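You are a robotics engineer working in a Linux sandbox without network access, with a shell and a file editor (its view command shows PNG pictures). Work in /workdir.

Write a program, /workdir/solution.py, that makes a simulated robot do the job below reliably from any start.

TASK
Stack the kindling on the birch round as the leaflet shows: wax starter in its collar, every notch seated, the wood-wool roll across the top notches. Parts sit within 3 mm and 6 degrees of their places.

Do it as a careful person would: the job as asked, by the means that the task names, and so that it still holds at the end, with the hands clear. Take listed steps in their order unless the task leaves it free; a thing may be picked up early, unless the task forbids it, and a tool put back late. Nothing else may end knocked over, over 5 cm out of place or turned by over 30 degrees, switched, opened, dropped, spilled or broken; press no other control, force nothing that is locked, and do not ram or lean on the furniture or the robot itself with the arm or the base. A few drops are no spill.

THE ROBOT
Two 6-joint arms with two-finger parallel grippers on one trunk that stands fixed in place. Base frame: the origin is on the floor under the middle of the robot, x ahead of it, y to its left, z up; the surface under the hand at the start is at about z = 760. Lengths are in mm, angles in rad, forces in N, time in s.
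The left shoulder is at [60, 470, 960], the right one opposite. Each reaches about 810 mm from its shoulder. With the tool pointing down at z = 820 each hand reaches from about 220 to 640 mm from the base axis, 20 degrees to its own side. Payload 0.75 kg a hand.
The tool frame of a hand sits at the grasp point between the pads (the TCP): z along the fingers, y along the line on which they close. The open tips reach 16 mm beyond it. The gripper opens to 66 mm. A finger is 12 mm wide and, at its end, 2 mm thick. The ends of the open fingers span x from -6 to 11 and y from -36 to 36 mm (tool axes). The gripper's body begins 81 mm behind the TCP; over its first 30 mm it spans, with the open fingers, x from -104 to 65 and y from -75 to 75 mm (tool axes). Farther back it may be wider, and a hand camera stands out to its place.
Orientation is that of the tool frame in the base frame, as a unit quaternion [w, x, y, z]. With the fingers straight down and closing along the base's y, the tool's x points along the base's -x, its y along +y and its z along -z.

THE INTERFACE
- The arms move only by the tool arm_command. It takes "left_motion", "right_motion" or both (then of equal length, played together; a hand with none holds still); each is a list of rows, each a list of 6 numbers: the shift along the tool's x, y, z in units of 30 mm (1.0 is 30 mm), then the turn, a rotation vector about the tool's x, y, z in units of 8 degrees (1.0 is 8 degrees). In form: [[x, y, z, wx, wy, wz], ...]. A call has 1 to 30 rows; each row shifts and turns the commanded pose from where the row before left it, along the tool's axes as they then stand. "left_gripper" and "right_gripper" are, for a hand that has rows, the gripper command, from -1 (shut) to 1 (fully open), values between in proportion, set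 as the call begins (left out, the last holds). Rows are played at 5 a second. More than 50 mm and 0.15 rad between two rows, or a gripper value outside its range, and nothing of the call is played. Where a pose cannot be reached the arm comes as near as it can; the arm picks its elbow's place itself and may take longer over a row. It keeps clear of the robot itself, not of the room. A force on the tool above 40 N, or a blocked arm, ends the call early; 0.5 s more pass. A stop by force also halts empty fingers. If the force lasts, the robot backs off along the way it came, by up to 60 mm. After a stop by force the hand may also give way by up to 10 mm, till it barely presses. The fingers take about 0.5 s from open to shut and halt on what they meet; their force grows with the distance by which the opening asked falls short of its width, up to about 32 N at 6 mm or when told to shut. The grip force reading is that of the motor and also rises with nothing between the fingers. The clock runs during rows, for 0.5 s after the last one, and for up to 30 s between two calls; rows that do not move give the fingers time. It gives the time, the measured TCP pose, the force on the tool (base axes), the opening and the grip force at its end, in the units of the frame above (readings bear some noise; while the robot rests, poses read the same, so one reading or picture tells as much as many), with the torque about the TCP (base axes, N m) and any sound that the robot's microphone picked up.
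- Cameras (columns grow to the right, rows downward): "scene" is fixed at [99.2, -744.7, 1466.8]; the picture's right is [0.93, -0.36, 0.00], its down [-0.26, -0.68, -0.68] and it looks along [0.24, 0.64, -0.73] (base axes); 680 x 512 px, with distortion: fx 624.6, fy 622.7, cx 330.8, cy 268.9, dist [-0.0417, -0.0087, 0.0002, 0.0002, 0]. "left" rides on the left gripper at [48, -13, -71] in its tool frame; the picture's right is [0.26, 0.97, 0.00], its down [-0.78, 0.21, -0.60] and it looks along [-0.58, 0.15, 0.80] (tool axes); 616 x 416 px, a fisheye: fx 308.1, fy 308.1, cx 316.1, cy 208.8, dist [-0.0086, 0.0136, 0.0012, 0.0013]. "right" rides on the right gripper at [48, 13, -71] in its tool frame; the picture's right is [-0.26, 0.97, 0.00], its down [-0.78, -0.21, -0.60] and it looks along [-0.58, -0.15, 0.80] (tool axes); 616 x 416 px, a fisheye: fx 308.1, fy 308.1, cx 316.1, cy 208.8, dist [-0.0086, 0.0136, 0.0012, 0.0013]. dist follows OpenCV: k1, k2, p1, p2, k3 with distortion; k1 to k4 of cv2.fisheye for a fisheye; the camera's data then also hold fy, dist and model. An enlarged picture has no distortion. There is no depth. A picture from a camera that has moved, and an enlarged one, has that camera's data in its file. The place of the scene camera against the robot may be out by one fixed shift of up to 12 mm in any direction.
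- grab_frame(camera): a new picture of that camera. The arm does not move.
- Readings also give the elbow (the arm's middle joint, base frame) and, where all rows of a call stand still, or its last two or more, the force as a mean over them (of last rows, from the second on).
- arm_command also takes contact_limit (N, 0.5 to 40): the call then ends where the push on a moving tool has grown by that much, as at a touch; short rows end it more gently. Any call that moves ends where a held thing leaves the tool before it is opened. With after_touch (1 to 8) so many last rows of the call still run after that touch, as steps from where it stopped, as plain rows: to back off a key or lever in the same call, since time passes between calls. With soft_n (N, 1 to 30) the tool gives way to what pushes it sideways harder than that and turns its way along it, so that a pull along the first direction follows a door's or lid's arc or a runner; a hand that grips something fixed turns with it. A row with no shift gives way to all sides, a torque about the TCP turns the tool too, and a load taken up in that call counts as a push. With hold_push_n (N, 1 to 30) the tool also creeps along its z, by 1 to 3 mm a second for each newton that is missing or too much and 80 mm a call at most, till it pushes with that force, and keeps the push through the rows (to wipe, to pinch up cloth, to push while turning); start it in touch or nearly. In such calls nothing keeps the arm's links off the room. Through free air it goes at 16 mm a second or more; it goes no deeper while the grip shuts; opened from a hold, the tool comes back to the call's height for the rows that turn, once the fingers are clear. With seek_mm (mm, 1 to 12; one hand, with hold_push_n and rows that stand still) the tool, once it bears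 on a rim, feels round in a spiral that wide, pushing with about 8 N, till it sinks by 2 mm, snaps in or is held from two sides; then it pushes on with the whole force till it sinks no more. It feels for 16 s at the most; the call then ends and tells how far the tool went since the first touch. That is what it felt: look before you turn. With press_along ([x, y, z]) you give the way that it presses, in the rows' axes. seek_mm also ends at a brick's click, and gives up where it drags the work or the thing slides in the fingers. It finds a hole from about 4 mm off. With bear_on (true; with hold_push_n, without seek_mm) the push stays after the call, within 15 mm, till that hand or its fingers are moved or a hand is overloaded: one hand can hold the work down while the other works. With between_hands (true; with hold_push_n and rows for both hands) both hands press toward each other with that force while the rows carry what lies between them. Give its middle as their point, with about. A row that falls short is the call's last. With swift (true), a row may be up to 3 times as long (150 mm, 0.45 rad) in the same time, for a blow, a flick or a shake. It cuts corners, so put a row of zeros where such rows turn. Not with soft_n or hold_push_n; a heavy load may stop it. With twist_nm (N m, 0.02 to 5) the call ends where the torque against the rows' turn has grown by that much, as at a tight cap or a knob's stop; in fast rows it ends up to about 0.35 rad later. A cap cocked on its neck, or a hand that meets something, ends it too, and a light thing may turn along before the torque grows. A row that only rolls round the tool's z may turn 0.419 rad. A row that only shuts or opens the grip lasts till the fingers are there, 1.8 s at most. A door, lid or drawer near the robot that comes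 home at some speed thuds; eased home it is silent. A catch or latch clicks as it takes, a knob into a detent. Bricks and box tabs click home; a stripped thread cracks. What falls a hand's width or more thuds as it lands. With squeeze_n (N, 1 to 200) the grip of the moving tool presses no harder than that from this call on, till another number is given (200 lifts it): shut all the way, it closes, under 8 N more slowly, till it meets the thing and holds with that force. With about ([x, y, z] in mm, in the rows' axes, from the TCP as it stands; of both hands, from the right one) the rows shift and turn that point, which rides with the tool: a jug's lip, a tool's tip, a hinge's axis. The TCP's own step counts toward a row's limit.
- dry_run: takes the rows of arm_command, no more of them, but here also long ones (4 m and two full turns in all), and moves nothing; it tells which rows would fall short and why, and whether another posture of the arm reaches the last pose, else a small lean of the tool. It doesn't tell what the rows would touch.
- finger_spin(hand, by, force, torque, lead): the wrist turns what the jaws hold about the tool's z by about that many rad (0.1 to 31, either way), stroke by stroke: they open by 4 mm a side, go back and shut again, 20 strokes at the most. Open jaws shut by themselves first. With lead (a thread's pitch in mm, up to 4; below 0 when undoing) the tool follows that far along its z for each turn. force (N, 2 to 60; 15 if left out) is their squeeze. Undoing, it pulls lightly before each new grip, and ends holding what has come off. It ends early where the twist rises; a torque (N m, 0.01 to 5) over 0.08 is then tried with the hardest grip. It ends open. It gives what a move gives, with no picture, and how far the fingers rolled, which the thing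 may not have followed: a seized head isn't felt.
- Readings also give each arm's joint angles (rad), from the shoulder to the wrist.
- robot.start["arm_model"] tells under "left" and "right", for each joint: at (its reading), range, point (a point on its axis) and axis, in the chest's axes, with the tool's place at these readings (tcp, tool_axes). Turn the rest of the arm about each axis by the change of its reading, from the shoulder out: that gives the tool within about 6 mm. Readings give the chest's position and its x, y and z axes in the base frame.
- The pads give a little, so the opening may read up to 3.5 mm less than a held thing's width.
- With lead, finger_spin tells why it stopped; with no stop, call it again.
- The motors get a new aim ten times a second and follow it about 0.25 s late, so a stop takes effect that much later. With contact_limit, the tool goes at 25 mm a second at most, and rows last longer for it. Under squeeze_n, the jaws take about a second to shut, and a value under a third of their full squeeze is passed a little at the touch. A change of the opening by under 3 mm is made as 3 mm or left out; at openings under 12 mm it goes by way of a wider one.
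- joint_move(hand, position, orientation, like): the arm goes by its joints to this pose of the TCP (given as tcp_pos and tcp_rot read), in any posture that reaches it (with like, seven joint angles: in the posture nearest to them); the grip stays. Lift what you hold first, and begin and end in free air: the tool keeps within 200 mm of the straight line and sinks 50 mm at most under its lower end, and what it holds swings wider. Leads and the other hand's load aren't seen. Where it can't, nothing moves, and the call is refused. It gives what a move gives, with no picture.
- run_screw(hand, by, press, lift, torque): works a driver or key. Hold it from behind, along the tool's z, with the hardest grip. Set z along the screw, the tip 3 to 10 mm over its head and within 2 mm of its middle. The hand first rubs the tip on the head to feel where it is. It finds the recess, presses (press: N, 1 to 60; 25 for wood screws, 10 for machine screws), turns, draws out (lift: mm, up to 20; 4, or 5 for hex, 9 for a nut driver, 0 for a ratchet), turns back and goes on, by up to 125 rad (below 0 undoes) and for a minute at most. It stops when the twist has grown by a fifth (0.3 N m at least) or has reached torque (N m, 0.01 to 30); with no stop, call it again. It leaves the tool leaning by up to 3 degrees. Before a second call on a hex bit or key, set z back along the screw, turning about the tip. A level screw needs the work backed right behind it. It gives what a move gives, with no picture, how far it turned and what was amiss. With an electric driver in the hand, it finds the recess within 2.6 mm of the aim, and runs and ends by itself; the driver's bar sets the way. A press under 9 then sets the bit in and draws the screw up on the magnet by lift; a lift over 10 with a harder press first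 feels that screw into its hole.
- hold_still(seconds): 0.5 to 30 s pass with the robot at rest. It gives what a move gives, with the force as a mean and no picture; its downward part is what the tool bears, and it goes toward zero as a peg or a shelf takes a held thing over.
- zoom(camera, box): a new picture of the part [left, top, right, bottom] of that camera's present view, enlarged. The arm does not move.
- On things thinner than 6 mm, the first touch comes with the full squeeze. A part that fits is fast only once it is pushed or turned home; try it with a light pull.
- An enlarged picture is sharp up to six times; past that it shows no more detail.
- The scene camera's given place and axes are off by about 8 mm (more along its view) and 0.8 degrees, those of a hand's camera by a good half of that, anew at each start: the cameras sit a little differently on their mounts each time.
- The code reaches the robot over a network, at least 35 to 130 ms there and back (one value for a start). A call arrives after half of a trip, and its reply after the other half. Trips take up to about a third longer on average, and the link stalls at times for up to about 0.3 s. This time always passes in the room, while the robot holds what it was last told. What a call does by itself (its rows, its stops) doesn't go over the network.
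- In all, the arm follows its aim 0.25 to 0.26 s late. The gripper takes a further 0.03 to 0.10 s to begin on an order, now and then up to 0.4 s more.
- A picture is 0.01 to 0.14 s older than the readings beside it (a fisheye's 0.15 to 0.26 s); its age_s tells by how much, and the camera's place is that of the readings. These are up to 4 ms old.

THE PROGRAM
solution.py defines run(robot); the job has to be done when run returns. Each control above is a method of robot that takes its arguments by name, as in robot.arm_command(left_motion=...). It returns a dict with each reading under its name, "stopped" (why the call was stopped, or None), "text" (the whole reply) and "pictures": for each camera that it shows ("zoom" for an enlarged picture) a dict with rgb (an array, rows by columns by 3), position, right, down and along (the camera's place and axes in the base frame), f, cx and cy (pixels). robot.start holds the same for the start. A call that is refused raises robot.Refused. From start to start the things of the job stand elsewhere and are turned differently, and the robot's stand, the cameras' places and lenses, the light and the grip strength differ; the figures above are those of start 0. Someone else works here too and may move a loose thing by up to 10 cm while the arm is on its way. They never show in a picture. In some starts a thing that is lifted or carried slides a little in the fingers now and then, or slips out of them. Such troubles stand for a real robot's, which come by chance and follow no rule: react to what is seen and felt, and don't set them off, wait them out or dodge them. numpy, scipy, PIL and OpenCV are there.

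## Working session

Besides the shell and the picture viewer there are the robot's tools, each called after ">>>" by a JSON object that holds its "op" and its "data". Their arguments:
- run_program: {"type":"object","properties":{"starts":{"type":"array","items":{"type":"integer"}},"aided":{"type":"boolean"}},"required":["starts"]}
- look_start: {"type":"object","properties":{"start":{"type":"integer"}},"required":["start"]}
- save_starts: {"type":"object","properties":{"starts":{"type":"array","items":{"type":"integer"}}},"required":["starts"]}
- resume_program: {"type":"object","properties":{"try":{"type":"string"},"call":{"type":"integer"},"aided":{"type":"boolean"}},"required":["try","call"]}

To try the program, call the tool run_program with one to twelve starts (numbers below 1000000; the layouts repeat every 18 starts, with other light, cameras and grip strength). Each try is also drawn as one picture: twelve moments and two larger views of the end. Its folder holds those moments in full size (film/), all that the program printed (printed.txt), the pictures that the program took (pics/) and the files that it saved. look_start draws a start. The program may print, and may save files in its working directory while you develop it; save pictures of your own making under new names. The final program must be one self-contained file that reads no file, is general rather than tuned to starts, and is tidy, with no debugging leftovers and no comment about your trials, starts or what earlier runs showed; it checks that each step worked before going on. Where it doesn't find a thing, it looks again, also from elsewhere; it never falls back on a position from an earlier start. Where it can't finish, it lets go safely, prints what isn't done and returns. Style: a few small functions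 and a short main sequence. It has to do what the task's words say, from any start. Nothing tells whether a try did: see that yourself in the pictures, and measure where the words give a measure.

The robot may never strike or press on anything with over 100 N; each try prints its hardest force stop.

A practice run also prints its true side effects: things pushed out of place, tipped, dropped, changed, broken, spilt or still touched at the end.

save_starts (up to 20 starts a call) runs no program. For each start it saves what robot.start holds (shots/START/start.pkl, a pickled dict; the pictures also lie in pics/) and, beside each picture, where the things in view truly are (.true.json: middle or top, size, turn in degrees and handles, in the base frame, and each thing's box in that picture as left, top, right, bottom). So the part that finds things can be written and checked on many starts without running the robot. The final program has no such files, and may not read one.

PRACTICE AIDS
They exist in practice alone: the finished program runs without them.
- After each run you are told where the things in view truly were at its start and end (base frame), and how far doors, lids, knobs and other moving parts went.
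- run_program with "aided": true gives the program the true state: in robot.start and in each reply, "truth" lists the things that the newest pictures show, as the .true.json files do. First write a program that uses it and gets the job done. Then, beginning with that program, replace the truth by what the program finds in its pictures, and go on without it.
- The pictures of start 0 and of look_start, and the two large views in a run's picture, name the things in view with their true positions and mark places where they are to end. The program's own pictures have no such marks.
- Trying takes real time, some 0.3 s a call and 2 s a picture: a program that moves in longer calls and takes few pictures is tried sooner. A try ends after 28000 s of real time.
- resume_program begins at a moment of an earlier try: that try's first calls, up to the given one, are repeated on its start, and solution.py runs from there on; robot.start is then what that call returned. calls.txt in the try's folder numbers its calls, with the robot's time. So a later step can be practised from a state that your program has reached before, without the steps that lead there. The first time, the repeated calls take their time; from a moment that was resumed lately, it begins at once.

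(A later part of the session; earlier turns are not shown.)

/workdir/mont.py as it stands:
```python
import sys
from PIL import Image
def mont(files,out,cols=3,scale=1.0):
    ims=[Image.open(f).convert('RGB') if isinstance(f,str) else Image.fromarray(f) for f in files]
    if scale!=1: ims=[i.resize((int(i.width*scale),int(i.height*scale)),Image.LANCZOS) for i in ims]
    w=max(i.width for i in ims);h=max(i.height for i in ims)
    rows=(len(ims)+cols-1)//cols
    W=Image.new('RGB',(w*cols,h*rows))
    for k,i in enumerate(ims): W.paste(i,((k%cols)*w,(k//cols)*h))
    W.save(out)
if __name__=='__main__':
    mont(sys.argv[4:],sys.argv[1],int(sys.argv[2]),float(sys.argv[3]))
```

```bash
cd /workdir && cat src/p4_job.py src/dbg.py; cat show.py dev.py; cat lst.txt
```

```text
# ---------------------------------------------------------------- finding things

GOOD = 0.6                  # share of a thing's edges that has to be borne out
FRONT, BACK = ([(x, y) for y in (480, 280, 80)] for x in (330, 430))


def faced(arm, kind, pose):
    """Of the poses that look alike, the one whose x points away from the arm's shoulder."""
    off = arm.heading(pose) - yaw_of(pose)
    return pose @ flat(yaw=off if kind is WAX else np.pi * np.round(off / np.pi))


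def hold(kind, lean=0.0):
    """The hand's pose in the frame of the part that it holds."""
    return frame(turn=(0, -lean, 0)) @ frame((0, 0, kind.bite)) @ DOWN


def best_hold(arm, kind, pose):
    """The most upright hold with which the arm reaches the part, or None."""
    for lean in (0, 0.18, 0.36) if kind in (WAX, ROLL) else (0,):
        if arm.overreach(moved(faced(arm, kind, pose) @ hold(kind, lean), (0, 0, 50))) < 0:
            return hold(kind, lean)
    return None


def vantage(kind, pose, hand):
    """A pose of the hand from which its camera sees the whole thing."""
    return moved(pose @ frame((-5 - kind.size[0] / 4, 0, 0)) @ hand, (0, 0, 100 if kind is ROUND else 75))


def colour_share(view, kind, pose):
    """How much of the thing's top shows in its own colour."""
    points = colour_points(kind)[0]
    seen = put(inv(view.camera) @ pose, np.c_[points, np.full(len(points), 0.4 * kind.size[2])])
    pixels = view.project(seen)
    shows = (pixels > 0).all(1) & (pixels < view.size).all(1) & ~blocked(seen, view.hidden.at(inv(view.camera)).solids)
    return np.mean(shows * likeness(view.sample(pixels[:, None])[:, 0], kind))


def recognise(arm, view, kind, height, shape=None):
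    """The pose of a thing of this kind in the picture, or None."""
    for score, guess in candidates(view, kind, height):
        sight = np.r_[0.04 * (inv(guess) @ view.camera)[:3, 3], 0, 0, 0]
        cov = spread((5, 2.5, 2), (arm.tilt_doubt, arm.tilt_doubt, 2.5)) + np.outer(sight, sight)
        pose, share = fit(view, shape or kind.shape, guess, cov)
        colour = colour_share(view, kind, pose)
        DEBUG_NOTE('recognise', kind.name, score, share, colour, pose)
        if share > 0.7 and colour > 0.25:
            return pose
    return None


def track(arm, view, shape, pose, shift, degrees):
    """A thing's pose in a new picture, after a move that is uncertain by so much."""
    found, share = fit(view, shape, pose, spread(shift, degrees, inv(pose) @ arm.pose) + spread(0.5, 0.2))
    DEBUG_NOTE('track', share, gap(pose, found))
    return found if share > GOOD else None


# ---------------------------------------------------------------- the job

class Job:
    def __init__(self, robot):
        self.arms = [Arm(robot, 'left'), Arm(robot, 'right')]
        self.builder, self.base = self.arms[0], None        # the round's pose as the builder sees it
        self.stack, self.top = ROUND.shape, DECK[2, 3] + 12
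        self.hints = []                                     # (score, kind, pose), as seen from afar

    @property
    def clear(self):
        return self.top + 60

    def park(self, arm):
        home = flat((300, 0.9 * arm.shoulder[1], 990)) @ DOWN
        if norm(gap(arm.pose, home)[:3]) > 60:
            arm.travel(home, 960)

    def send(self, arm, goal):
        """Move one arm about, with the other out of its way."""
        self.park(self.arms[arm is self.arms[0]])
        arm.travel(goal, self.clear)

    def survey(self, kinds, stations):
        self.hints = [hint for hint in self.hints if hint[1] not in kinds]
        for arm in self.arms:
            for x, y in stations:
                self.send(arm, flat((x, np.sign(arm.shoulder[1]) * y, 1000)) @ DOWN)
                view = arm.look(NARROW)
                for kind in kinds:
                    height = ROUND_TOP if kind is ROUND else TRAY_FLOOR + kind.size[2] / 2
                    self.hints += [(score, kind, pose) for score, pose in candidates(view, kind, height)]
        self.hints.sort(key=lambda hint: -hint[0])

    def forget(self, kind, pose):
        self.hints = [hint for hint in self.hints if hint[1] is not kind or norm(gap(hint[2], pose)[:2]) > 45]

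    def arm_for(self, kind, pose):
        """The builder if it reaches the thing, else the other arm, and its hold."""
        nearer = min(self.arms, key=lambda arm: norm(pose[:3, 3] - arm.shoulder))
        for arm in (nearer,) if kind is ROUND else (self.builder, nearer):
            hand = best_hold(arm, kind, pose)
            if hand is not None:
                return arm, hand
        return nearer, hold(kind)

    def inspect(self, kind, pose):
        """Look closely for a thing about here; gives the arm that looked, its hold and the thing's pose."""
        for _ in range(3):
            arm, hand = self.arm_for(kind, pose)
            self.send(arm, vantage(kind, faced(arm, kind, pose), hand))
            if arm.width < 60:
                arm.grip(66)
            found = recognise(arm, arm.look(NARROW), kind, pose[2, 3], self.stack if kind is ROUND else None)
            if found is None:
                return None
            found = arm.level_by(found)
            near, pose = norm(gap(pose, found)[:2]) < 30, found
            if near and self.arm_for(kind, pose)[0] is arm:
                break
        return arm, self.arm_for(kind, pose)[1], pose if kind is ROUND else faced(arm, kind, pose)

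    def find(self, kind, last=None):
        """Look where the thing was last, then wherever something like it shows from afar."""
        if last is not None:
            self.hints.insert(0, (np.inf, kind, last))
        for stations in (None, FRONT, BACK):
            if stations:
                self.survey([kind], stations)
            for _ in range(3):
                hint = next((pose for _, what, pose in self.hints if what is kind), None)
                if hint is not None:
                    self.forget(kind, hint)
                    if found := self.inspect(kind, hint):
                        self.forget(kind, found[2])
                        return found
        raise Mishap(f'no {kind.name} is to be found')

    def find_round(self):
        self.builder, _, pose = self.find(ROUND, self.base)
        self.base = pose @ flat(yaw=np.pi * np.round(((0 if self.base is None else yaw_of(self.base)) - yaw_of(pose)) / np.pi))

    def pick(self, arm, kind, hand, pose):
        """Take the part; gives its pose in the hand."""
        arm.grip(kind.size[1] + 22)
        arm.steer(moved(pose @ hand, (0, 0, 30)))
        pose = track(arm, arm.look(WIDE), kind.shape, pose, 2.5, 1)
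        if pose is None:
            raise Mishap(f'the {kind.name} is no longer where it was')
        pose = arm.level_by(pose)
        arm.steer(moved(pose @ hand, (0, 0, 30)))
        arm.steer(pose @ hand)
        DEBUG_NOTE('grasp error', gap(pose @ hand, arm.pose))
        held = inv(arm.pose) @ pose
        arm.grip(0, kind.squeeze)
        arm.nudge(45)
        DEBUG_NOTE('width', arm.width)
        if abs(arm.width - kind.size[1]) > 4.5:
            raise Mishap(f'the {kind.name} is not in the fingers')
        return inv(hand) @ frame(gap(inv(hand), held)[:3] * (-1, 0, -1))

    def in_hand(self, arm, view, kind, held):
        """Where the part now sits in the fingers."""
        for slide, pivot in ((2.5, 2), (9, 9)):
            pose, share = fit(view, kind.shape, arm.pose @ held, spread((slide, 0.8, 0.7 * slide), (1.5, pivot, 1), inv(held)))
            DEBUG_NOTE('held', share, gap(held, inv(arm.pose) @ pose))
            if share > GOOD:
                return inv(arm.pose) @ pose
        raise Mishap(f'the {kind.name} is not to be seen in the fingers')

    def let_go(self, arm, kind):
        arm.grip(kind.size[1] + 14)
        arm.nudge(50)

    def relay(self, arm, kind, held):
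        """Lay the part on the deck, where both arms reach it."""
        held = self.in_hand(arm, arm.look(WIDE), kind, held)
        spot = faced(arm, kind, DECK @ frame((0, 0, kind.size[2] / 2)))
        self.send(arm, moved(spot @ inv(held), (0, 0, 35)))
        arm.steer(moved(spot @ inv(held), (0, 0, 12)))
        arm.nudge(spot[2, 3] - 2 - (arm.pose @ held)[2, 3])
        DEBUG_NOTE('deck', (arm.pose @ held)[:3, 3])
        self.let_go(arm, kind)
        return spot

    def sight(self, kind, held, shift, degrees):
        """Measure the held part and the stack in one picture; gives the part's pose in the hand."""
        arm = self.builder
        view = arm.look(WIDE)
        held = self.in_hand(arm, view, kind, held)
        view.hidden += kind.shape.at(arm.pose @ held)
        base = track(arm, view, self.stack, self.base, shift, degrees)
        if base is None:
            raise Mishap('the round is no longer where it was')
        self.base = arm.level_by(base)
        return held

    def seat(self, kind, seat, held):
        """Line the held part up over its seat, press it in and let go."""
        arm = self.builder
        seat = inv(self.base) @ faced(arm, kind, self.base @ seat)

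        def above(lift):
            return self.base @ frame((0, 0, lift)) @ seat @ inv(held)

        def misfit():
            """How far the part's ends lie beside and above their places."""
            ends = np.outer((-1, 1), (0.35 * kind.size[0], 0, 0))
            off = put(inv(seat) @ inv(self.base) @ arm.pose @ held, ends) - ends
            DEBUG_NOTE('misfit', off.ravel())
            return abs(off[:, :2]).max(), off[:, 2].max()

        self.send(arm, above(55))
        held = self.sight(kind, held, 3.5, 1.5)
        for _ in range(5):
            arm.steer(above(11))
            held = self.sight(kind, held, 1.2, 0.5)
            for _ in range(6):
                if misfit()[0] < kind.play:
                    break
                arm.steer(above(11))
            arm.nudge(-misfit()[1] - 3)
            held = self.sight(kind, held, 0.8, 0.4)
            beside, high = misfit()
            if beside < 2 and high < 1.5:
                self.let_go(arm, kind)
                return seat
            arm.nudge(25)
        raise Mishap(f'the {kind.name} does not go into its seat')

    def check(self, kind, seat):
        """See that the part has stayed in its seat, and count it to the stack."""
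        arm = self.builder
        view = arm.look(WIDE)
        stack = self.stack + kind.shape.at(seat)
        base = track(arm, view, stack, self.base, 1.5, 0.6)
        if base is None:
            raise Mishap('the stack does not look as it should')
        view.hidden += self.stack.at(base)
        pose, share = fit(view, kind.shape, base @ seat, spread(1.5, 1.5))
        off = twist(inv(base @ seat) @ pose)
        DEBUG_NOTE('check', kind.name, share, off)
        if share < GOOD or norm(off[:3]) > 2.5:
            raise Mishap(f'the {kind.name} has not stayed in its seat')
        self.stack, self.base = stack, arm.level_by(base)
        self.top = max(self.top, (self.base @ seat)[2, 3] + kind.size[2] / 2)

    def add(self, kind, seat):
        arm, hand, pose = self.find(kind)
        held = self.pick(arm, kind, hand, pose)
        if arm is not self.builder:
            arm, hand, pose = self.find(kind, self.relay(arm, kind, held))
            held = self.pick(arm, kind, hand, pose)
        self.check(kind, self.seat(kind, seat, held))


def run(robot):
    job = Job(robot)
    try:
        for arm in job.arms:
            job.park(arm)
        job.survey([ROUND, WAX, OAK, BIRCH, CHERRY, PINE, ROLL], FRONT)
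        job.find_round()
        for kind, seat in STEPS:
            DEBUG_NOTE('STEP', kind.name)
            job.add(kind, seat)
    except Mishap as mishap:
        print(f'Not finished: {mishap}.')
    for arm in job.arms:
        job.park(arm)


import pickle, time, traceback
np.set_printoptions(precision=2, suppress=True, linewidth=200)
LOG = []; NOTES = []; STATE = dict(t=0, calls=0, truth=None, t0=time.time(), Fmax=0)
def _fmt(a):
    if isinstance(a, np.ndarray) and a.shape == (4, 4):
        return f'[{a[0,3]:.0f} {a[1,3]:.0f} {a[2,3]:.0f} yaw {np.degrees(yaw_of(a)):.0f} tilt {np.degrees(np.arccos(min(1,a[2,2]))):.1f}]'
    if isinstance(a, np.ndarray) and a.shape == (6,) and STATE.get('twist', 1):
        return '[' + ' '.join('%.1f' % x for x in np.r_[a[:3], np.degrees(a[3:])]) + ']'
    if isinstance(a, np.ndarray): return '[' + ' '.join('%.1f' % x for x in a.ravel()) + ']'
    return '%.2f' % a if isinstance(a, float) else str(a)
def DEBUG_NOTE(*a):
    STATE['twist'] = a[0] != 'misfit'
    NOTES.append(f"t{STATE['t']:.0f} c{STATE['calls']} p{len(LOG)-1} " + ' '.join(map(_fmt, a)))
def DEBUG_FIT(view, pose, points, hit, shares):
    if LOG and view.camera[2, 3] > 500: LOG[-1]['fits'].append(dict(px=view.project(put(pose, points)).astype('f4'), hit=hit, pose=view.camera @ pose))
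def DEBUG_MOVE(arm, r):
    STATE['t'] = r['time']; STATE['F'] = r[arm.side + '_wrist_force']
    if r['stopped'] or 'short' in r['text'].replace('shorts', ''): DEBUG_NOTE('MOVE', r['stopped'], r['text'].split('time:')[0][:200], arm.reading)
    if 'sound' in r['text'] or 'thud' in r['text']: DEBUG_NOTE('SOUND', [l for l in r['text'].split('\n') if 'sound' in l or 'thud' in l])
def DEBUG_LOOK(arm, p):
    LOG.append(dict(side=arm.side, pic={**p, 'rgb': cv2.imencode('.png', p['rgb'])[1]}, read=arm.reading, level=arm.level, mount=arm.mount,
                    width=arm.width, fits=[], truth=STATE['truth'], t=STATE['t'], call=STATE['calls'], F=STATE.get('F')))
class Spy:
    def __init__(self, robot): self.robot, self.start, self.Refused = robot, robot.start, robot.Refused
    def __getattr__(self, name):
        def call(**k):
            r = getattr(self.robot, name)(**k); STATE['calls'] += 1
            if r.get('truth'): STATE['truth'] = r['truth']
            return r
        return call
_run = run
def run(robot):
    try: _run(Spy(robot))
    except Exception: print(traceback.format_exc()[-900:])
    finally:
        open('notes.txt', 'w').write('\n'.join(NOTES) + '\n'); pickle.dump(LOG, open('log.pkl', 'wb'))
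        print('real %.0f s' % (time.time() - STATE['t0']), 'steps', sum(' STEP' in n for n in NOTES), 'mishaps', sum('MISHAP' in n for n in NOTES))
import sys,pickle,cv2,numpy as np
from mont import mont
def pics(run,idx,fits=True):
    L=pickle.load(open(f'runs/{run}/log.pkl','rb'));out=[]
    for i in idx:
        e=L[i];im=cv2.imdecode(e['pic']['rgb'],1)
        for f in e.get('fits',[]) if fits else []:
            for p,h in zip(f['px'],f['hit']): cv2.circle(im,tuple(int(x) for x in p*16),16,(0,90,255) if h else (255,0,255),-1,cv2.LINE_AA,4)
        cv2.putText(im,f'{run} p{i%len(L)} {e["side"]} z{e["read"][2,3]:.0f}',(5,608),0,.6,(0,255,255),2);out.append(im)
    return out
if __name__=='__main__':
    a=sys.argv[1:];fits='-n' not in a;a=[x for x in a if x!='-n']
    mont(sum([pics(r,eval(i),fits) for r,i in zip(a[::2],a[1::2])],[]),'pics/m1.png',3)
import pickle,time,glob,json,re,os
for f in ('p1_shapes','p1b_kit','p2_vision','p2b_spot','p3_arm','p4_job'): exec(compile(open(f'/workdir/src/{f}.py').read(),f'/workdir/src/{f}.py','exec'))
< truncated lines 326-427 >
...n kindling tray [370.0, 510.0, 765.0] [280.0, 215.0, 11.0] -90.0
    notched pine stick [370.0, 459.0, 776.0] [128.0, 20.0, 22.0] -180.0
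    wax starter [340.0, 403.0, 777.0] [40.0, 40.0, 24.0] 90.0
    birch round [390.0, 223.0, 784.0] [228.0, 228.0, 48.0] -97.0
    wood-wool roll [370.0, 46.0, 779.0] [27.0, 90.0, 27.0] 90.0
    notched cherry stick [370.0, -9.0, 776.0] [146.0, 20.0, 22.0] 180.0
    black kindling tray [370.0, -60.0, 765.0] [280.0, 215.0, 11.0] -90.0
    notched pine stick [370.0, -62.0, 776.0] [128.0, 20.0, 22.0] -180.0
    notched oak stick [370.0, -115.0, 776.0] [182.0, 20.0, 22.0] -180.0
    teaspoon [590.0, -140.0, 767.0] [140.0, 29.0, 14.0] 170.0
    notched birch stick [370.0, -168.0, 776.0] [164.0, 20.0, 22.0] -180.0
== 6 L [297.2, 349.0, 1055.6] R [287.5, 10.9, 980.7] scene [-120.9  855.9 1899.1] 682.0 sh [60.0, 470.0, 0.0] [0.0, 0.1, 960.0] 308.1 (416, 616, 3)
    notched oak stick [370.0, 618.0, 776.0] [182.0, 20.0, 22.0] -180.0
    notched cherry stick [370.0, 565.0, 776.0] [146.0, 20.0, 22.0] -180.0
    notched birch stick [370.0, 512.0, 776.0] [164.0, 20.0, 22.0] -180.0
    green kindling tray [370.0, 510.0, 765.0] [280.0, 215.0, 11.0] -90.0
    notched pine stick [370.0, 459.0, 776.0] [128.0, 20.0, 22.0] -180.0
    wax starter [340.0, 403.0, 777.0] [40.0, 40.0, 24.0] 90.0
    kindling leaflet [662.0, 261.0, 893.0] [420.0, 193.0, 265.0] -92.0
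    birch round [395.0, 237.0, 784.0] [228.0, 228.0, 48.0] -88.0
    wood-wool roll [356.0, 54.0, 779.0] [27.0, 90.0, 27.0] 94.0
    notched cherry stick [359.0, -1.0, 776.0] [146.0, 20.0, 22.0] -176.0
    black kindling tray [362.0, -52.0, 765.0] [280.0, 215.0, 11.0] -86.0
    notched pine stick [362.0, -54.0, 776.0] [128.0, 20.0, 22.0] -176.0
    notched oak stick [366.0, -107.0, 776.0] [182.0, 20.0, 22.0] -176.0
    teaspoon [590.0, -140.0, 767.0] [140.0, 29.0, 14.0] 170.0
    notched birch stick [369.0, -160.0, 776.0] [164.0, 20.0, 22.0] -176.0
== 7 L [356.2, 217.8, 1020.4] R [287.0, -30.0, 1049.1] scene [ -68.   738.6 1943.2] 682.0 sh [60.0, 470.0, 0.0] [0.0, 0.1, 959.9] 308.1 (416, 616, 3)
    notched oak stick [370.0, 518.0, 776.0] [182.0, 20.0, 22.0] -179.0
    notched cherry stick [370.0, 465.0, 776.0] [146.0, 20.0, 22.0] -179.0
    notched birch stick [371.0, 412.0, 776.0] [164.0, 20.0, 22.0] -179.0
    green kindling tray [371.0, 410.0, 765.0] [280.0, 215.0, 11.0] -89.0
    notched pine stick [372.0, 359.0, 776.0] [128.0, 20.0, 22.0] -179.0
    wax starter [342.0, 302.0, 777.0] [40.0, 40.0, 24.0] 91.0
    birch round [412.0, 128.0, 784.0] [228.0, 228.0, 48.0] -88.0
    kindling leaflet [649.0, 111.0, 893.0] [420.0, 193.0, 265.0] -89.0
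    wood-wool roll [392.0, -51.0, 779.0] [27.0, 90.0, 27.0] 90.0
    notched cherry stick [392.0, -106.0, 776.0] [146.0, 20.0, 22.0] 180.0
    black kindling tray [392.0, -157.0, 765.0] [280.0, 215.0, 11.0] -90.0
    notched pine stick [392.0, -159.0, 776.0] [128.0, 20.0, 22.0] 180.0
    notched oak stick [391.0, -212.0, 776.0] [182.0, 20.0, 22.0] 180.0
    notched birch stick [391.0, -265.0, 776.0] [164.0, 20.0, 22.0] 180.0
== 8 L [320.6, 392.0, 1061.4] R [395.9, -469.8, 1035.8] scene [ 151.   871.1 1540.1] 503.2 sh [60.0, 470.0, 0.0] [0.0, 0.1, 960.0] 308.1 (416, 616, 3)
    notched oak stick [370.0, 618.0, 776.0] [182.0, 20.0, 22.0] -180.0
    notched cherry stick [370.0, 565.0, 776.0] [146.0, 20.0, 22.0] -180.0
    notched birch stick [370.0, 512.0, 776.0] [164.0, 20.0, 22.0] -180.0
    green kindling tray [370.0, 510.0, 765.0] [280.0, 215.0, 11.0] -90.0
    notched pine stick [370.0, 459.0, 776.0] [128.0, 20.0, 22.0] -180.0
    wax starter [340.0, 403.0, 777.0] [40.0, 40.0, 24.0] 90.0
    birch round [391.0, 238.0, 784.0] [228.0, 228.0, 48.0] -90.0
    wood-wool roll [384.0, 45.0, 779.0] [27.0, 90.0, 27.0] 83.0
    notched cherry stick [377.0, -9.0, 776.0] [146.0, 20.0, 22.0] 173.0
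    notched pine stick [371.0, -62.0, 776.0] [128.0, 20.0, 22.0] 173.0
    notched oak stick [364.0, -115.0, 776.0] [182.0, 20.0, 22.0] 173.0
    notched birch stick [358.0, -167.0, 776.0] [164.0, 20.0, 22.0] 173.0
    mug [600.0, -260.0, 807.0] [116.0, 78.0, 95.0] -120.0
    flat t-shirt basket [380.0, -365.0, 775.0] [275.0, 230.0, 30.0] 90.0
    mug [600.0, -420.0, 807.0] [116.0, 78.0, 95.0] -70.0
== 9 L [370.6, 282.5, 1004.8] R [343.3, -79.1, 1010.4] scene [  -3.  -810.  1673.3] 682.0 sh [60.0, 470.0, 0.0] [-0.0, -0.0, 959.9] 308.1 (416, 616, 3)
    notched oak stick [360.0, 516.0, 776.0] [182.0, 20.0, 22.0] 178.0
    notched cherry stick [358.0, 463.0, 776.0] [146.0, 20.0, 22.0] 178.0
    notched birch stick [357.0, 410.0, 776.0] [164.0, 20.0, 22.0] 178.0
    green kindling tray [357.0, 408.0, 765.0] [280.0, 215.0, 11.0] -92.0
    notched pine stick [355.0, 357.0, 776.0] [128.0, 20.0, 22.0] 178.0
    wax starter [324.0, 301.0, 777.0] [40.0, 40.0, 24.0] 88.0
    birch round [413.0, 120.0, 784.0] [228.0, 228.0, 48.0] -90.0
    kindling leaflet [663.0, 112.0, 893.0] [420.0, 193.0, 265.0] -89.0
    wood-wool roll [383.0, -47.0, 779.0] [27.0, 90.0, 27.0] 91.0
    notched cherry stick [384.0, -102.0, 776.0] [146.0, 20.0, 22.0] -179.0
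    black kindling tray [385.0, -152.0, 765.0] [280.0, 215.0, 11.0] -89.0
    notched pine stick [385.0, -154.0, 776.0] [128.0, 20.0, 22.0] -179.0
    notched oak stick [386.0, -207.0, 776.0] [182.0, 20.0, 22.0] -179.0
    notched birch stick [387.0, -260.0, 776.0] [164.0, 20.0, 22.0] -179.0
== 10 L [345.2, 68.2, 980.6] R [428.4, -331.8, 1024.0] scene [ 148.3 -157.4 1803.4] 592.5 sh [60.0, 470.0, 0.0] [-0.1, 0.2, 960.0] 308.1 (416, 616, 3)
    notched oak stick [370.0, 318.0, 776.0] [182.0, 20.0, 22.0] -180.0
    notched cherry stick [370.0, 265.0, 776.0] [146.0, 20.0, 22.0] -180.0
    notched birch stick [370.0, 212.0, 776.0] [164.0, 20.0, 22.0] -180.0
    green kindling tray [370.0, 210.0, 765.0] [280.0, 215.0, 11.0] -90.0
    notched pine stick [370.0, 159.0, 776.0] [128.0, 20.0, 22.0] -180.0
    wax starter [340.0, 103.0, 777.0] [40.0, 40.0, 24.0] 90.0
    birch round [411.0, -66.0, 784.0] [228.0, 228.0, 48.0] -92.0
    wood-wool roll [351.0, -249.0, 779.0] [27.0, 90.0, 27.0] 91.0
    notched cherry stick [352.0, -304.0, 776.0] [146.0, 20.0, 22.0] -179.0
    black kindling tray [353.0, -355.0, 765.0] [280.0, 215.0, 11.0] -89.0
    notched pine stick [353.0, -357.0, 776.0] [128.0, 20.0, 22.0] -179.0
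    notched oak stick [354.0, -410.0, 776.0] [182.0, 20.0, 22.0] -179.0
    teaspoon [590.0, -440.0, 767.0] [140.0, 29.0, 14.0] 170.0
    notched birch stick [355.0, -463.0, 776.0] [164.0, 20.0, 22.0] -179.0
    mug [600.0, -560.0, 807.0] [116.0, 78.0, 95.0] -120.0
== 11 L [352.2, -5.7, 979.4] R [308.7, -344.6, 1019.7] scene [-645.4 1377.5 2054. ] 682.0 sh [60.0, 470.0, 0.0] [0.1, 0.0, 960.0] 308.1 (416, 616, 3)
    notched oak stick [420.0, 268.0, 776.0] [182.0, 20.0, 22.0] -180.0
    notched cherry stick [420.0, 215.0, 776.0] [146.0, 20.0, 22.0] -180.0
    notched birch stick [420.0, 162.0, 776.0] [164.0, 20.0, 22.0] -180.0
    green kindling tray [420.0, 160.0, 765.0] [280.0, 215.0, 11.0] -90.0
    notched pine stick [420.0, 109.0, 776.0] [128.0, 20.0, 22.0] -180.0
    wax starter [390.0, 53.0, 777.0] [40.0, 40.0, 24.0] 90.0
    kindling leaflet [687.0, -81.0, 893.0] [420.0, 193.0, 265.0] -98.0
    birch round [427.0, -118.0, 784.0] [228.0, 228.0, 48.0] -86.0
    wood-wool roll [418.0, -307.0, 779.0] [27.0, 90.0, 27.0] 92.0
    notched cherry stick [420.0, -362.0, 776.0] [146.0, 20.0, 22.0] -178.0
    black kindling tray [422.0, -413.0, 765.0] [280.0, 215.0, 11.0] -88.0
    notched pine stick [422.0, -415.0, 776.0] [128.0, 20.0, 22.0] -178.0
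    notched oak stick [424.0, -468.0, 776.0] [182.0, 20.0, 22.0] -178.0
    notched birch stick [425.0, -521.0, 776.0] [164.0, 20.0, 22.0] -178.0
== 12 L [412.9, 375.2, 1072.2] R [349.8, -40.3, 980.1] scene [-486.7 1650.7 2210.1] 682.0 sh [60.0, 470.0, 0.0] [0.1, 0.0, 960.0] 308.1 (416, 616, 3)
    notched oak stick [370.0, 518.0, 776.0] [182.0, 20.0, 22.0] -180.0
    notched cherry stick [370.0, 465.0, 776.0] [146.0, 20.0, 22.0] -180.0
    notched birch stick [370.0, 412.0, 776.0] [164.0, 20.0, 22.0] -180.0
    green kindling tray [370.0, 410.0, 765.0] [280.0, 215.0, 11.0] -90.0
    notched pine stick [370.0, 359.0, 776.0] [128.0, 20.0, 22.0] -180.0
    wax starter [340.0, 303.0, 777.0] [40.0, 40.0, 24.0] 90.0
    birch round [374.0, 136.0, 784.0] [228.0, 228.0, 48.0] -89.0
    kindling leaflet [615.0, 116.0, 893.0] [420.0, 193.0, 265.0] -92.0
    wood-wool roll [347.0, -56.0, 779.0] [27.0, 90.0, 27.0] 92.0
    notched cherry stick [348.0, -111.0, 776.0] [146.0, 20.0, 22.0] -178.0
    black kindling tray [350.0, -162.0, 765.0] [280.0, 215.0, 11.0] -88.0
    notched pine stick [350.0, -164.0, 776.0] [128.0, 20.0, 22.0] -178.0
    notched oak stick [352.0, -216.0, 776.0] [182.0, 20.0, 22.0] -178.0
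    teaspoon [590.0, -240.0, 767.0] [140.0, 29.0, 14.0] 170.0
    notched birch stick [353.0, -269.0, 776.0] [164.0, 20.0, 22.0] -178.0
== 13 L [257.7, 365.0, 1112.3] R [287.5, 8.6, 979.8] scene [ -31.7 -256.7 1586.6] 609.0 sh [60.0, 470.0, 0.0] [0.1, 0.2, 960.1] 308.1 (416, 616, 3)
    notched oak stick [374.0, 615.0, 776.0] [182.0, 20.0, 22.0] -176.0
    notched cherry stick [378.0, 562.0, 776.0] [146.0, 20.0, 22.0] -176.0
    notched birch stick [382.0, 510.0, 776.0] [164.0, 20.0, 22.0] -176.0
    green kindling tray [382.0, 508.0, 765.0] [280.0, 215.0, 11.0] -86.0
    notched pine stick [386.0, 457.0, 776.0] [128.0, 20.0, 22.0] -176.0
    wax starter [360.0, 399.0, 777.0] [40.0, 40.0, 24.0] 94.0
    birch round [373.0, 213.0, 784.0] [228.0, 228.0, 48.0] -90.0
    kindling leaflet [657.0, 183.0, 893.0] [420.0, 193.0, 265.0] -90.0
    wood-wool roll [370.0, 46.0, 779.0] [27.0, 90.0, 27.0] 90.0
    notched cherry stick [370.0, -9.0, 776.0] [146.0, 20.0, 22.0] 180.0
    black kindling tray [370.0, -60.0, 765.0] [280.0, 215.0, 11.0] -90.0
    notched pine stick [370.0, -62.0, 776.0] [128.0, 20.0, 22.0] -180.0
    notched oak stick [370.0, -115.0, 776.0] [182.0, 20.0, 22.0] -180.0
    teaspoon [590.0, -140.0, 767.0] [140.0, 29.0, 14.0] 170.0
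    notched birch stick [370.0, -168.0, 776.0] [164.0, 20.0, 22.0] -180.0
== 14 L [351.3, 27.5, 1006.2] R [330.6, -255.8, 1107.6] scene [ -133.3 -1059.   1552.1] 682.0 sh [60.0, 470.0, 0.0] [-0.0, -0.1, 959.9] 308.1 (416, 616, 3)
    notched oak stick [439.0, 270.0, 776.0] [182.0, 20.0, 22.0] 177.0
    notched cherry stick [436.0, 217.0, 776.0] [146.0, 20.0, 22.0] 177.0
    notched birch stick [433.0, 165.0, 776.0] [164.0, 20.0, 22.0] 177.0
    green kindling tray [433.0, 163.0, 765.0] [280.0, 215.0, 11.0] -93.0
    notched pine stick [430.0, 112.0, 776.0] [128.0, 20.0, 22.0] 177.0
    wax starter [396.0, 58.0, 777.0] [40.0, 40.0, 24.0] 87.0
    birch round [449.0, -123.0, 784.0] [228.0, 228.0, 48.0] -85.0
    kindling leaflet [706.0, -140.0, 893.0] [420.0, 193.0, 265.0] -92.0
    wood-wool roll [420.0, -304.0, 779.0] [27.0, 90.0, 27.0] 90.0
    notched cherry stick [420.0, -359.0, 776.0] [146.0, 20.0, 22.0] -180.0
    black kindling tray [420.0, -410.0, 765.0] [280.0, 215.0, 11.0] -90.0
    notched pine stick [420.0, -412.0, 776.0] [128.0, 20.0, 22.0] -180.0
    notched oak stick [420.0, -465.0, 776.0] [182.0, 20.0, 22.0] -180.0
    notched birch stick [420.0, -518.0, 776.0] [164.0, 20.0, 22.0] -180.0
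== 15 L [351.5, 7.2, 979.7] R [312.3, -277.6, 1102.0] scene [-550.3 1348.3 2273.5] 682.0 sh [60.0, 470.0, 0.0] [0.1, 0.1, 960.0] 308.1 (416, 616, 3)
    notched oak stick [356.0, 311.0, 776.0] [182.0, 20.0, 22.0] -173.0
    television remote [619.0, 280.0, 772.0] [178.0, 48.0, 24.0] 180.0
    notched cherry stick [363.0, 259.0, 776.0] [146.0, 20.0, 22.0] -173.0
    notched birch stick [370.0, 206.0, 776.0] [164.0, 20.0, 22.0] -173.0
    green kindling tray [370.0, 204.0, 765.0] [280.0, 215.0, 11.0] -83.0
    notched pine stick [377.0, 154.0, 776.0] [128.0, 20.0, 22.0] -173.0
    wax starter [354.0, 94.0, 777.0] [40.0, 40.0, 24.0] 97.0
    kindling leaflet [649.0, -60.0, 893.0] [420.0, 193.0, 265.0] -91.0
    birch round [399.0, -83.0, 784.0] [228.0, 228.0, 48.0] -89.0
    wood-wool roll [372.0, -255.0, 779.0] [27.0, 90.0, 27.0] 93.0
    notched cherry stick [374.0, -310.0, 776.0] [146.0, 20.0, 22.0] -177.0
    black kindling tray [376.0, -361.0, 765.0] [280.0, 215.0, 11.0] -87.0
    notched pine stick [376.0, -363.0, 776.0] [128.0, 20.0, 22.0] -177.0
    notched oak stick [379.0, -416.0, 776.0] [182.0, 20.0, 22.0] -177.0
    notched birch stick [381.0, -469.0, 776.0] [164.0, 20.0, 22.0] -177.0
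== 16 L [371.1, 358.7, 1062.1] R [286.4, 37.0, 982.7] scene [ -67.9 -568.4 1797.6] 682.0 sh [60.0, 470.0, 0.0] [-0.0, 0.2, 960.1] 308.1 (416, 616, 3)
    notched oak stick [386.0, 618.0, 776.0] [182.0, 20.0, 22.0] 177.0
    notched cherry stick [384.0, 565.0, 776.0] [146.0, 20.0, 22.0] 177.0
    notched birch stick [382.0, 512.0, 776.0] [164.0, 20.0, 22.0] 177.0
    green kindling tray [381.0, 510.0, 765.0] [280.0, 215.0, 11.0] -93.0
    notched pine stick [379.0, 459.0, 776.0] [128.0, 20.0, 22.0] 177.0
    wax starter [347.0, 405.0, 777.0] [40.0, 40.0, 24.0] 87.0
    birch round [407.0, 232.0, 784.0] [228.0, 228.0, 48.0] -92.0
    kindling leaflet [664.0, 211.0, 893.0] [420.0, 193.0, 265.0] -89.0
    wood-wool roll [387.0, 45.0, 779.0] [27.0, 90.0, 27.0] 87.0
    notched cherry stick [384.0, -10.0, 776.0] [146.0, 20.0, 22.0] 177.0
    black kindling tray [381.0, -61.0, 765.0] [280.0, 215.0, 11.0] -93.0
    notched pine stick [381.0, -63.0, 776.0] [128.0, 20.0, 22.0] 177.0
    notched oak stick [377.0, -115.0, 776.0] [182.0, 20.0, 22.0] 177.0
    teaspoon [590.0, -140.0, 767.0] [140.0, 29.0, 14.0] 170.0
    notched birch stick [374.0, -168.0, 776.0] [164.0, 20.0, 22.0] 177.0
== 17 L [354.9, 220.9, 1075.4] R [282.3, -55.7, 1070.1] scene [  95.4  789.2 1441.3] 563.8 sh [60.0, 470.0, 0.0] [0.0, -0.1, 959.9] 308.1 (416, 616, 3)
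    notched oak stick [420.0, 518.0, 776.0] [182.0, 20.0, 22.0] -180.0
    notched cherry stick [420.0, 465.0, 776.0] [146.0, 20.0, 22.0] -180.0
    notched birch stick [420.0, 412.0, 776.0] [164.0, 20.0, 22.0] -180.0
    green kindling tray [420.0, 410.0, 765.0] [280.0, 215.0, 11.0] -90.0
    notched pine stick [420.0, 359.0, 776.0] [128.0, 20.0, 22.0] -180.0
    wax starter [390.0, 303.0, 777.0] [40.0, 40.0, 24.0] 90.0
    birch round [447.0, 127.0, 784.0] [228.0, 228.0, 48.0] -83.0
    kindling leaflet [712.0, 124.0, 893.0] [420.0, 193.0, 265.0] -89.0
    wood-wool roll [420.0, -54.0, 779.0] [27.0, 90.0, 27.0] 90.0
    notched cherry stick [420.0, -109.0, 776.0] [146.0, 20.0, 22.0] 180.0
    black kindling tray [420.0, -160.0, 765.0] [280.0, 215.0, 11.0] -90.0
    notched pine stick [420.0, -162.0, 776.0] [128.0, 20.0, 22.0] -180.0
    notched oak stick [420.0, -215.0, 776.0] [182.0, 20.0, 22.0] -180.0
    notched birch stick [420.0, -268.0, 776.0] [164.0, 20.0, 22.0] -180.0
```

```bash
cd /workdir && cat dev.py t11.py && cut -c1-170 runs/010_start13/notes.txt | head -70; ls runs
```

```text
import pickle,time,glob,json,re,os
for f in ('p1_shapes','p1b_kit','p2_vision','p2b_spot','p3_arm','p4_job'): exec(compile(open(f'/workdir/src/{f}.py').read(),f'/workdir/src/{f}.py','exec'))
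from mont import mont
np.set_printoptions(precision=2,suppress=True,linewidth=200)
LAST={}
def DEBUG_FIT(view,pose,points,hit,shares): LAST.update(px=view.project(put(pose,points)),hit=hit,shares=shares)
def view_of(e,level=np.zeros(3)):
    p={**e['pic'],'rgb':cv2.imdecode(e['pic']['rgb'],1)};pose=moved(e['read'],turn=e.get('level',level))
    v=View(p,pose@e['mount'],finger_solids(e['width']).at(pose));v.rgb=p['rgb'];v.hand=pose;return v
def draw(v,im=None,info=None):
    im=v.rgb.copy() if im is None else im;info=info or LAST
    for p,h in zip(info['px'],info['hit']): cv2.circle(im,tuple(int(x) for x in p*16),16,(0,90,255) if h else (255,0,255),-1,cv2.LINE_AA,4)
    return im
def truth(s):
    out=[]
    for f in glob.glob(f'shots/{s%18}/pics/*.true.json'):
        for t in json.load(open(f))['things']:
            if not any(t['centre']==o['centre'] for o in out): out.append(t)
    return out
def DEBUG_NOTE(*a): pass
from dev import *
from scipy.optimize import least_squares
L=pickle.load(open('runs/010_start13/log.pkl','rb'))
data=[]
for i in (12,18,19,20,21,24):
    e=L[i];v=view_of(e);base=e['fits'][1 if i not in(12,21) else 0]['pose']
    v.hidden+=WAX.shape.at(base@STEPS[0][1])
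    if i>=18: v.hidden+=OAK.shape.at(e['fits'][0 if i!=21 else 1]['pose'])
    if i==24: v.hidden+=OAK.shape.at(base@STEPS[1][1])
    base,q=fit(v,ROUND.shape,base,spread(.5,.3));print(i,round(q,2),end=' ')
    v=view_of(e)
    if i>=18: v.hidden+=OAK.shape.at(e['fits'][0 if i!=21 else 1]['pose'])
    T=inv(v.camera)@base
    pts,al=outline(v,ring(19.9,23.2,1),T);px=v.project(put(T,pts));off,st=edge_offsets(v,px,al,2.5)
    n=al[:,::-1]*(-1,1);ok=st>.04
    data.append((v,T,unit(pts*(1,1,0))[ok],(px+off[:,None]*n)[ok],n[ok]))
def res(x): return np.concatenate([((v.project(put(T,d*x[2]+(x[0],x[1],x[3])))-p)*n).sum(1) for v,T,d,p,n in data])
o=least_squares(res,[0,0,20,23.4],loss='cauchy',f_scale=.5);print('\n',o.x,np.median(abs(o.fun)),np.sqrt(np.diag(inv(o.jac.T@o.jac)))*.3)
im=cv2.imdecode(L[19]['pic']['rgb'],1)[210:370,360:520];im2=cv2.imdecode(L[8]['pic']['rgb'],1)[170:330,240:400];im3=cv2.imdecode(L[11]['pic']['rgb'],1)[200:360,245:405]
mont([im,im2,im3],'pics/m1.png',3,3.5)
t40 c18 p6 recognise birch round 0.94753146 0.91 0.42819715 [368 214 789 yaw 3 tilt 1.8]
t40 c18 p6 STEP wax starter
t43 c20 p7 recognise wax starter 1.085873 0.99 0.3029503 [361 397 775 yaw 0 tilt 1.3]
t46 c23 p8 track 0.97 [0.9 1.5 0.5 0.0 -0.4 0.0]
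t50 c25 p8 grasp error [-0.4 -1.2 0.7 -0.0 -0.3 -0.1]
t53 c27 p8 width 38.90
t56 c29 p9 held 0.91 [-2.9 0.2 -1.5 -0.1 -0.4 0.0]
t56 c29 p9 track 0.92 [-0.4 -2.8 0.5 -0.6 1.4 0.1]
t59 c31 p10 held 0.90 [0.2 -0.1 -0.2 -0.0 0.3 0.0]
t59 c31 p10 track 0.89 [1.0 0.4 0.1 0.3 -0.0 0.2]
t59 c31 p10 misfit [-3.3 0.8 9.6 -3.3 0.6 9.4]
t61 c32 p10 misfit [-0.1 -0.2 10.3 -0.1 -0.2 10.3]
t61 c32 p10 misfit [-0.1 -0.2 10.3 -0.1 -0.2 10.3]
t62 c34 p11 held 0.90 [0.2 0.0 -0.2 -0.1 0.2 0.0]
t62 c34 p11 track 0.65 [-0.1 -0.5 0.1 0.2 0.0 0.1]
t62 c34 p11 misfit [0.1 0.5 -1.1 0.1 0.4 -1.2]
t65 c37 p12 track 0.87 [-1.0 -0.0 1.7 -0.4 0.0 -0.3]
t65 c37 p12 check wax starter 0.91 [0.0 0.0 -0.9 -0.2 0.6 0.0]
t65 c37 p12 STEP oak stick
t72 c40 p13 recognise oak stick 1.1926712 0.95 0.8491785 [372 -116 776 yaw 0 tilt 0.8]
t76 c43 p14 track 0.97 [-0.7 -0.6 -2.2 -2.2 -0.8 0.2]
t79 c45 p14 grasp error [1.9 -0.2 0.2 0.0 -0.1 0.1]
t82 c47 p14 width 19.20
t82 c48 p15 held 0.87 [-0.7 -0.2 -2.8 -0.7 0.3 0.1]
t89 c51 p15 deck [120.1 0.8 845.1]
t102 c57 p16 recognise oak stick 1.2267044 0.97 0.7991457 [117 3 843 yaw -88 tilt 1.3]
t106 c60 p17 track 0.96 [-0.8 0.2 -0.1 -0.4 -0.7 -0.2]
t110 c62 p17 grasp error [1.7 -1.1 0.2 0.2 0.2 -0.1]
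t112 c64 p17 width 18.90
t116 c66 p18 held 0.93 [-0.6 -0.1 -1.3 -0.0 -0.0 -0.2]
t116 c66 p18 track 0.80 [-3.6 -0.9 -1.8 0.3 0.3 -0.4]
t118 c68 p19 held 0.89 [-0.0 -0.0 -0.0 0.2 0.1 -0.0]
t118 c68 p19 track 0.76 [0.5 1.0 0.2 0.1 -0.0 0.3]
t118 c68 p19 misfit [-2.5 -1.1 11.8 -2.5 -1.4 11.4]
t121 c69 p19 misfit [0.5 0.1 9.9 0.5 -0.2 9.9]
t121 c69 p19 misfit [0.5 0.1 9.9 0.5 -0.2 9.9]
t122 c71 p20 held 0.80 [-0.0 -0.0 -0.1 -0.2 0.4 -0.0]
t122 c71 p20 track 0.83 [0.2 -0.0 0.2 -0.1 -0.1 0.0]
t122 c71 p20 misfit [1.0 -0.1 1.2 1.0 -0.7 0.2]
t124 c74 p21 track 0.77 [-0.6 -0.7 1.5 0.4 0.1 -0.2]
t124 c74 p21 check oak stick 0.92 [1.1 -0.2 0.9 -0.6 0.4 0.0]
t124 c74 p21 STEP oak stick
t131 c77 p22 recognise oak stick 1.0830555 0.95 0.8384164 [377 616 777 yaw 8 tilt 2.0]
t134 c80 p23 track 0.97 [0.5 -1.2 0.1 -0.2 -0.0 0.3]
t138 c82 p23 grasp error [0.2 1.3 -0.4 -0.1 -0.1 -0.0]
t141 c84 p23 width 19.20
t144 c86 p24 held 0.95 [-0.6 -0.1 -1.3 -1.0 0.1 -0.0]
t144 c86 p24 track 0.59 [2.9 -0.5 -1.3 0.2 1.5 0.6]
002_start1
003_start0
004_start0
005_start0
005_start13
006_start0
006_start4
007_start0
007_start13
008_start0
008_start4
009_start0
009_start4
010_start0
010_start13
```

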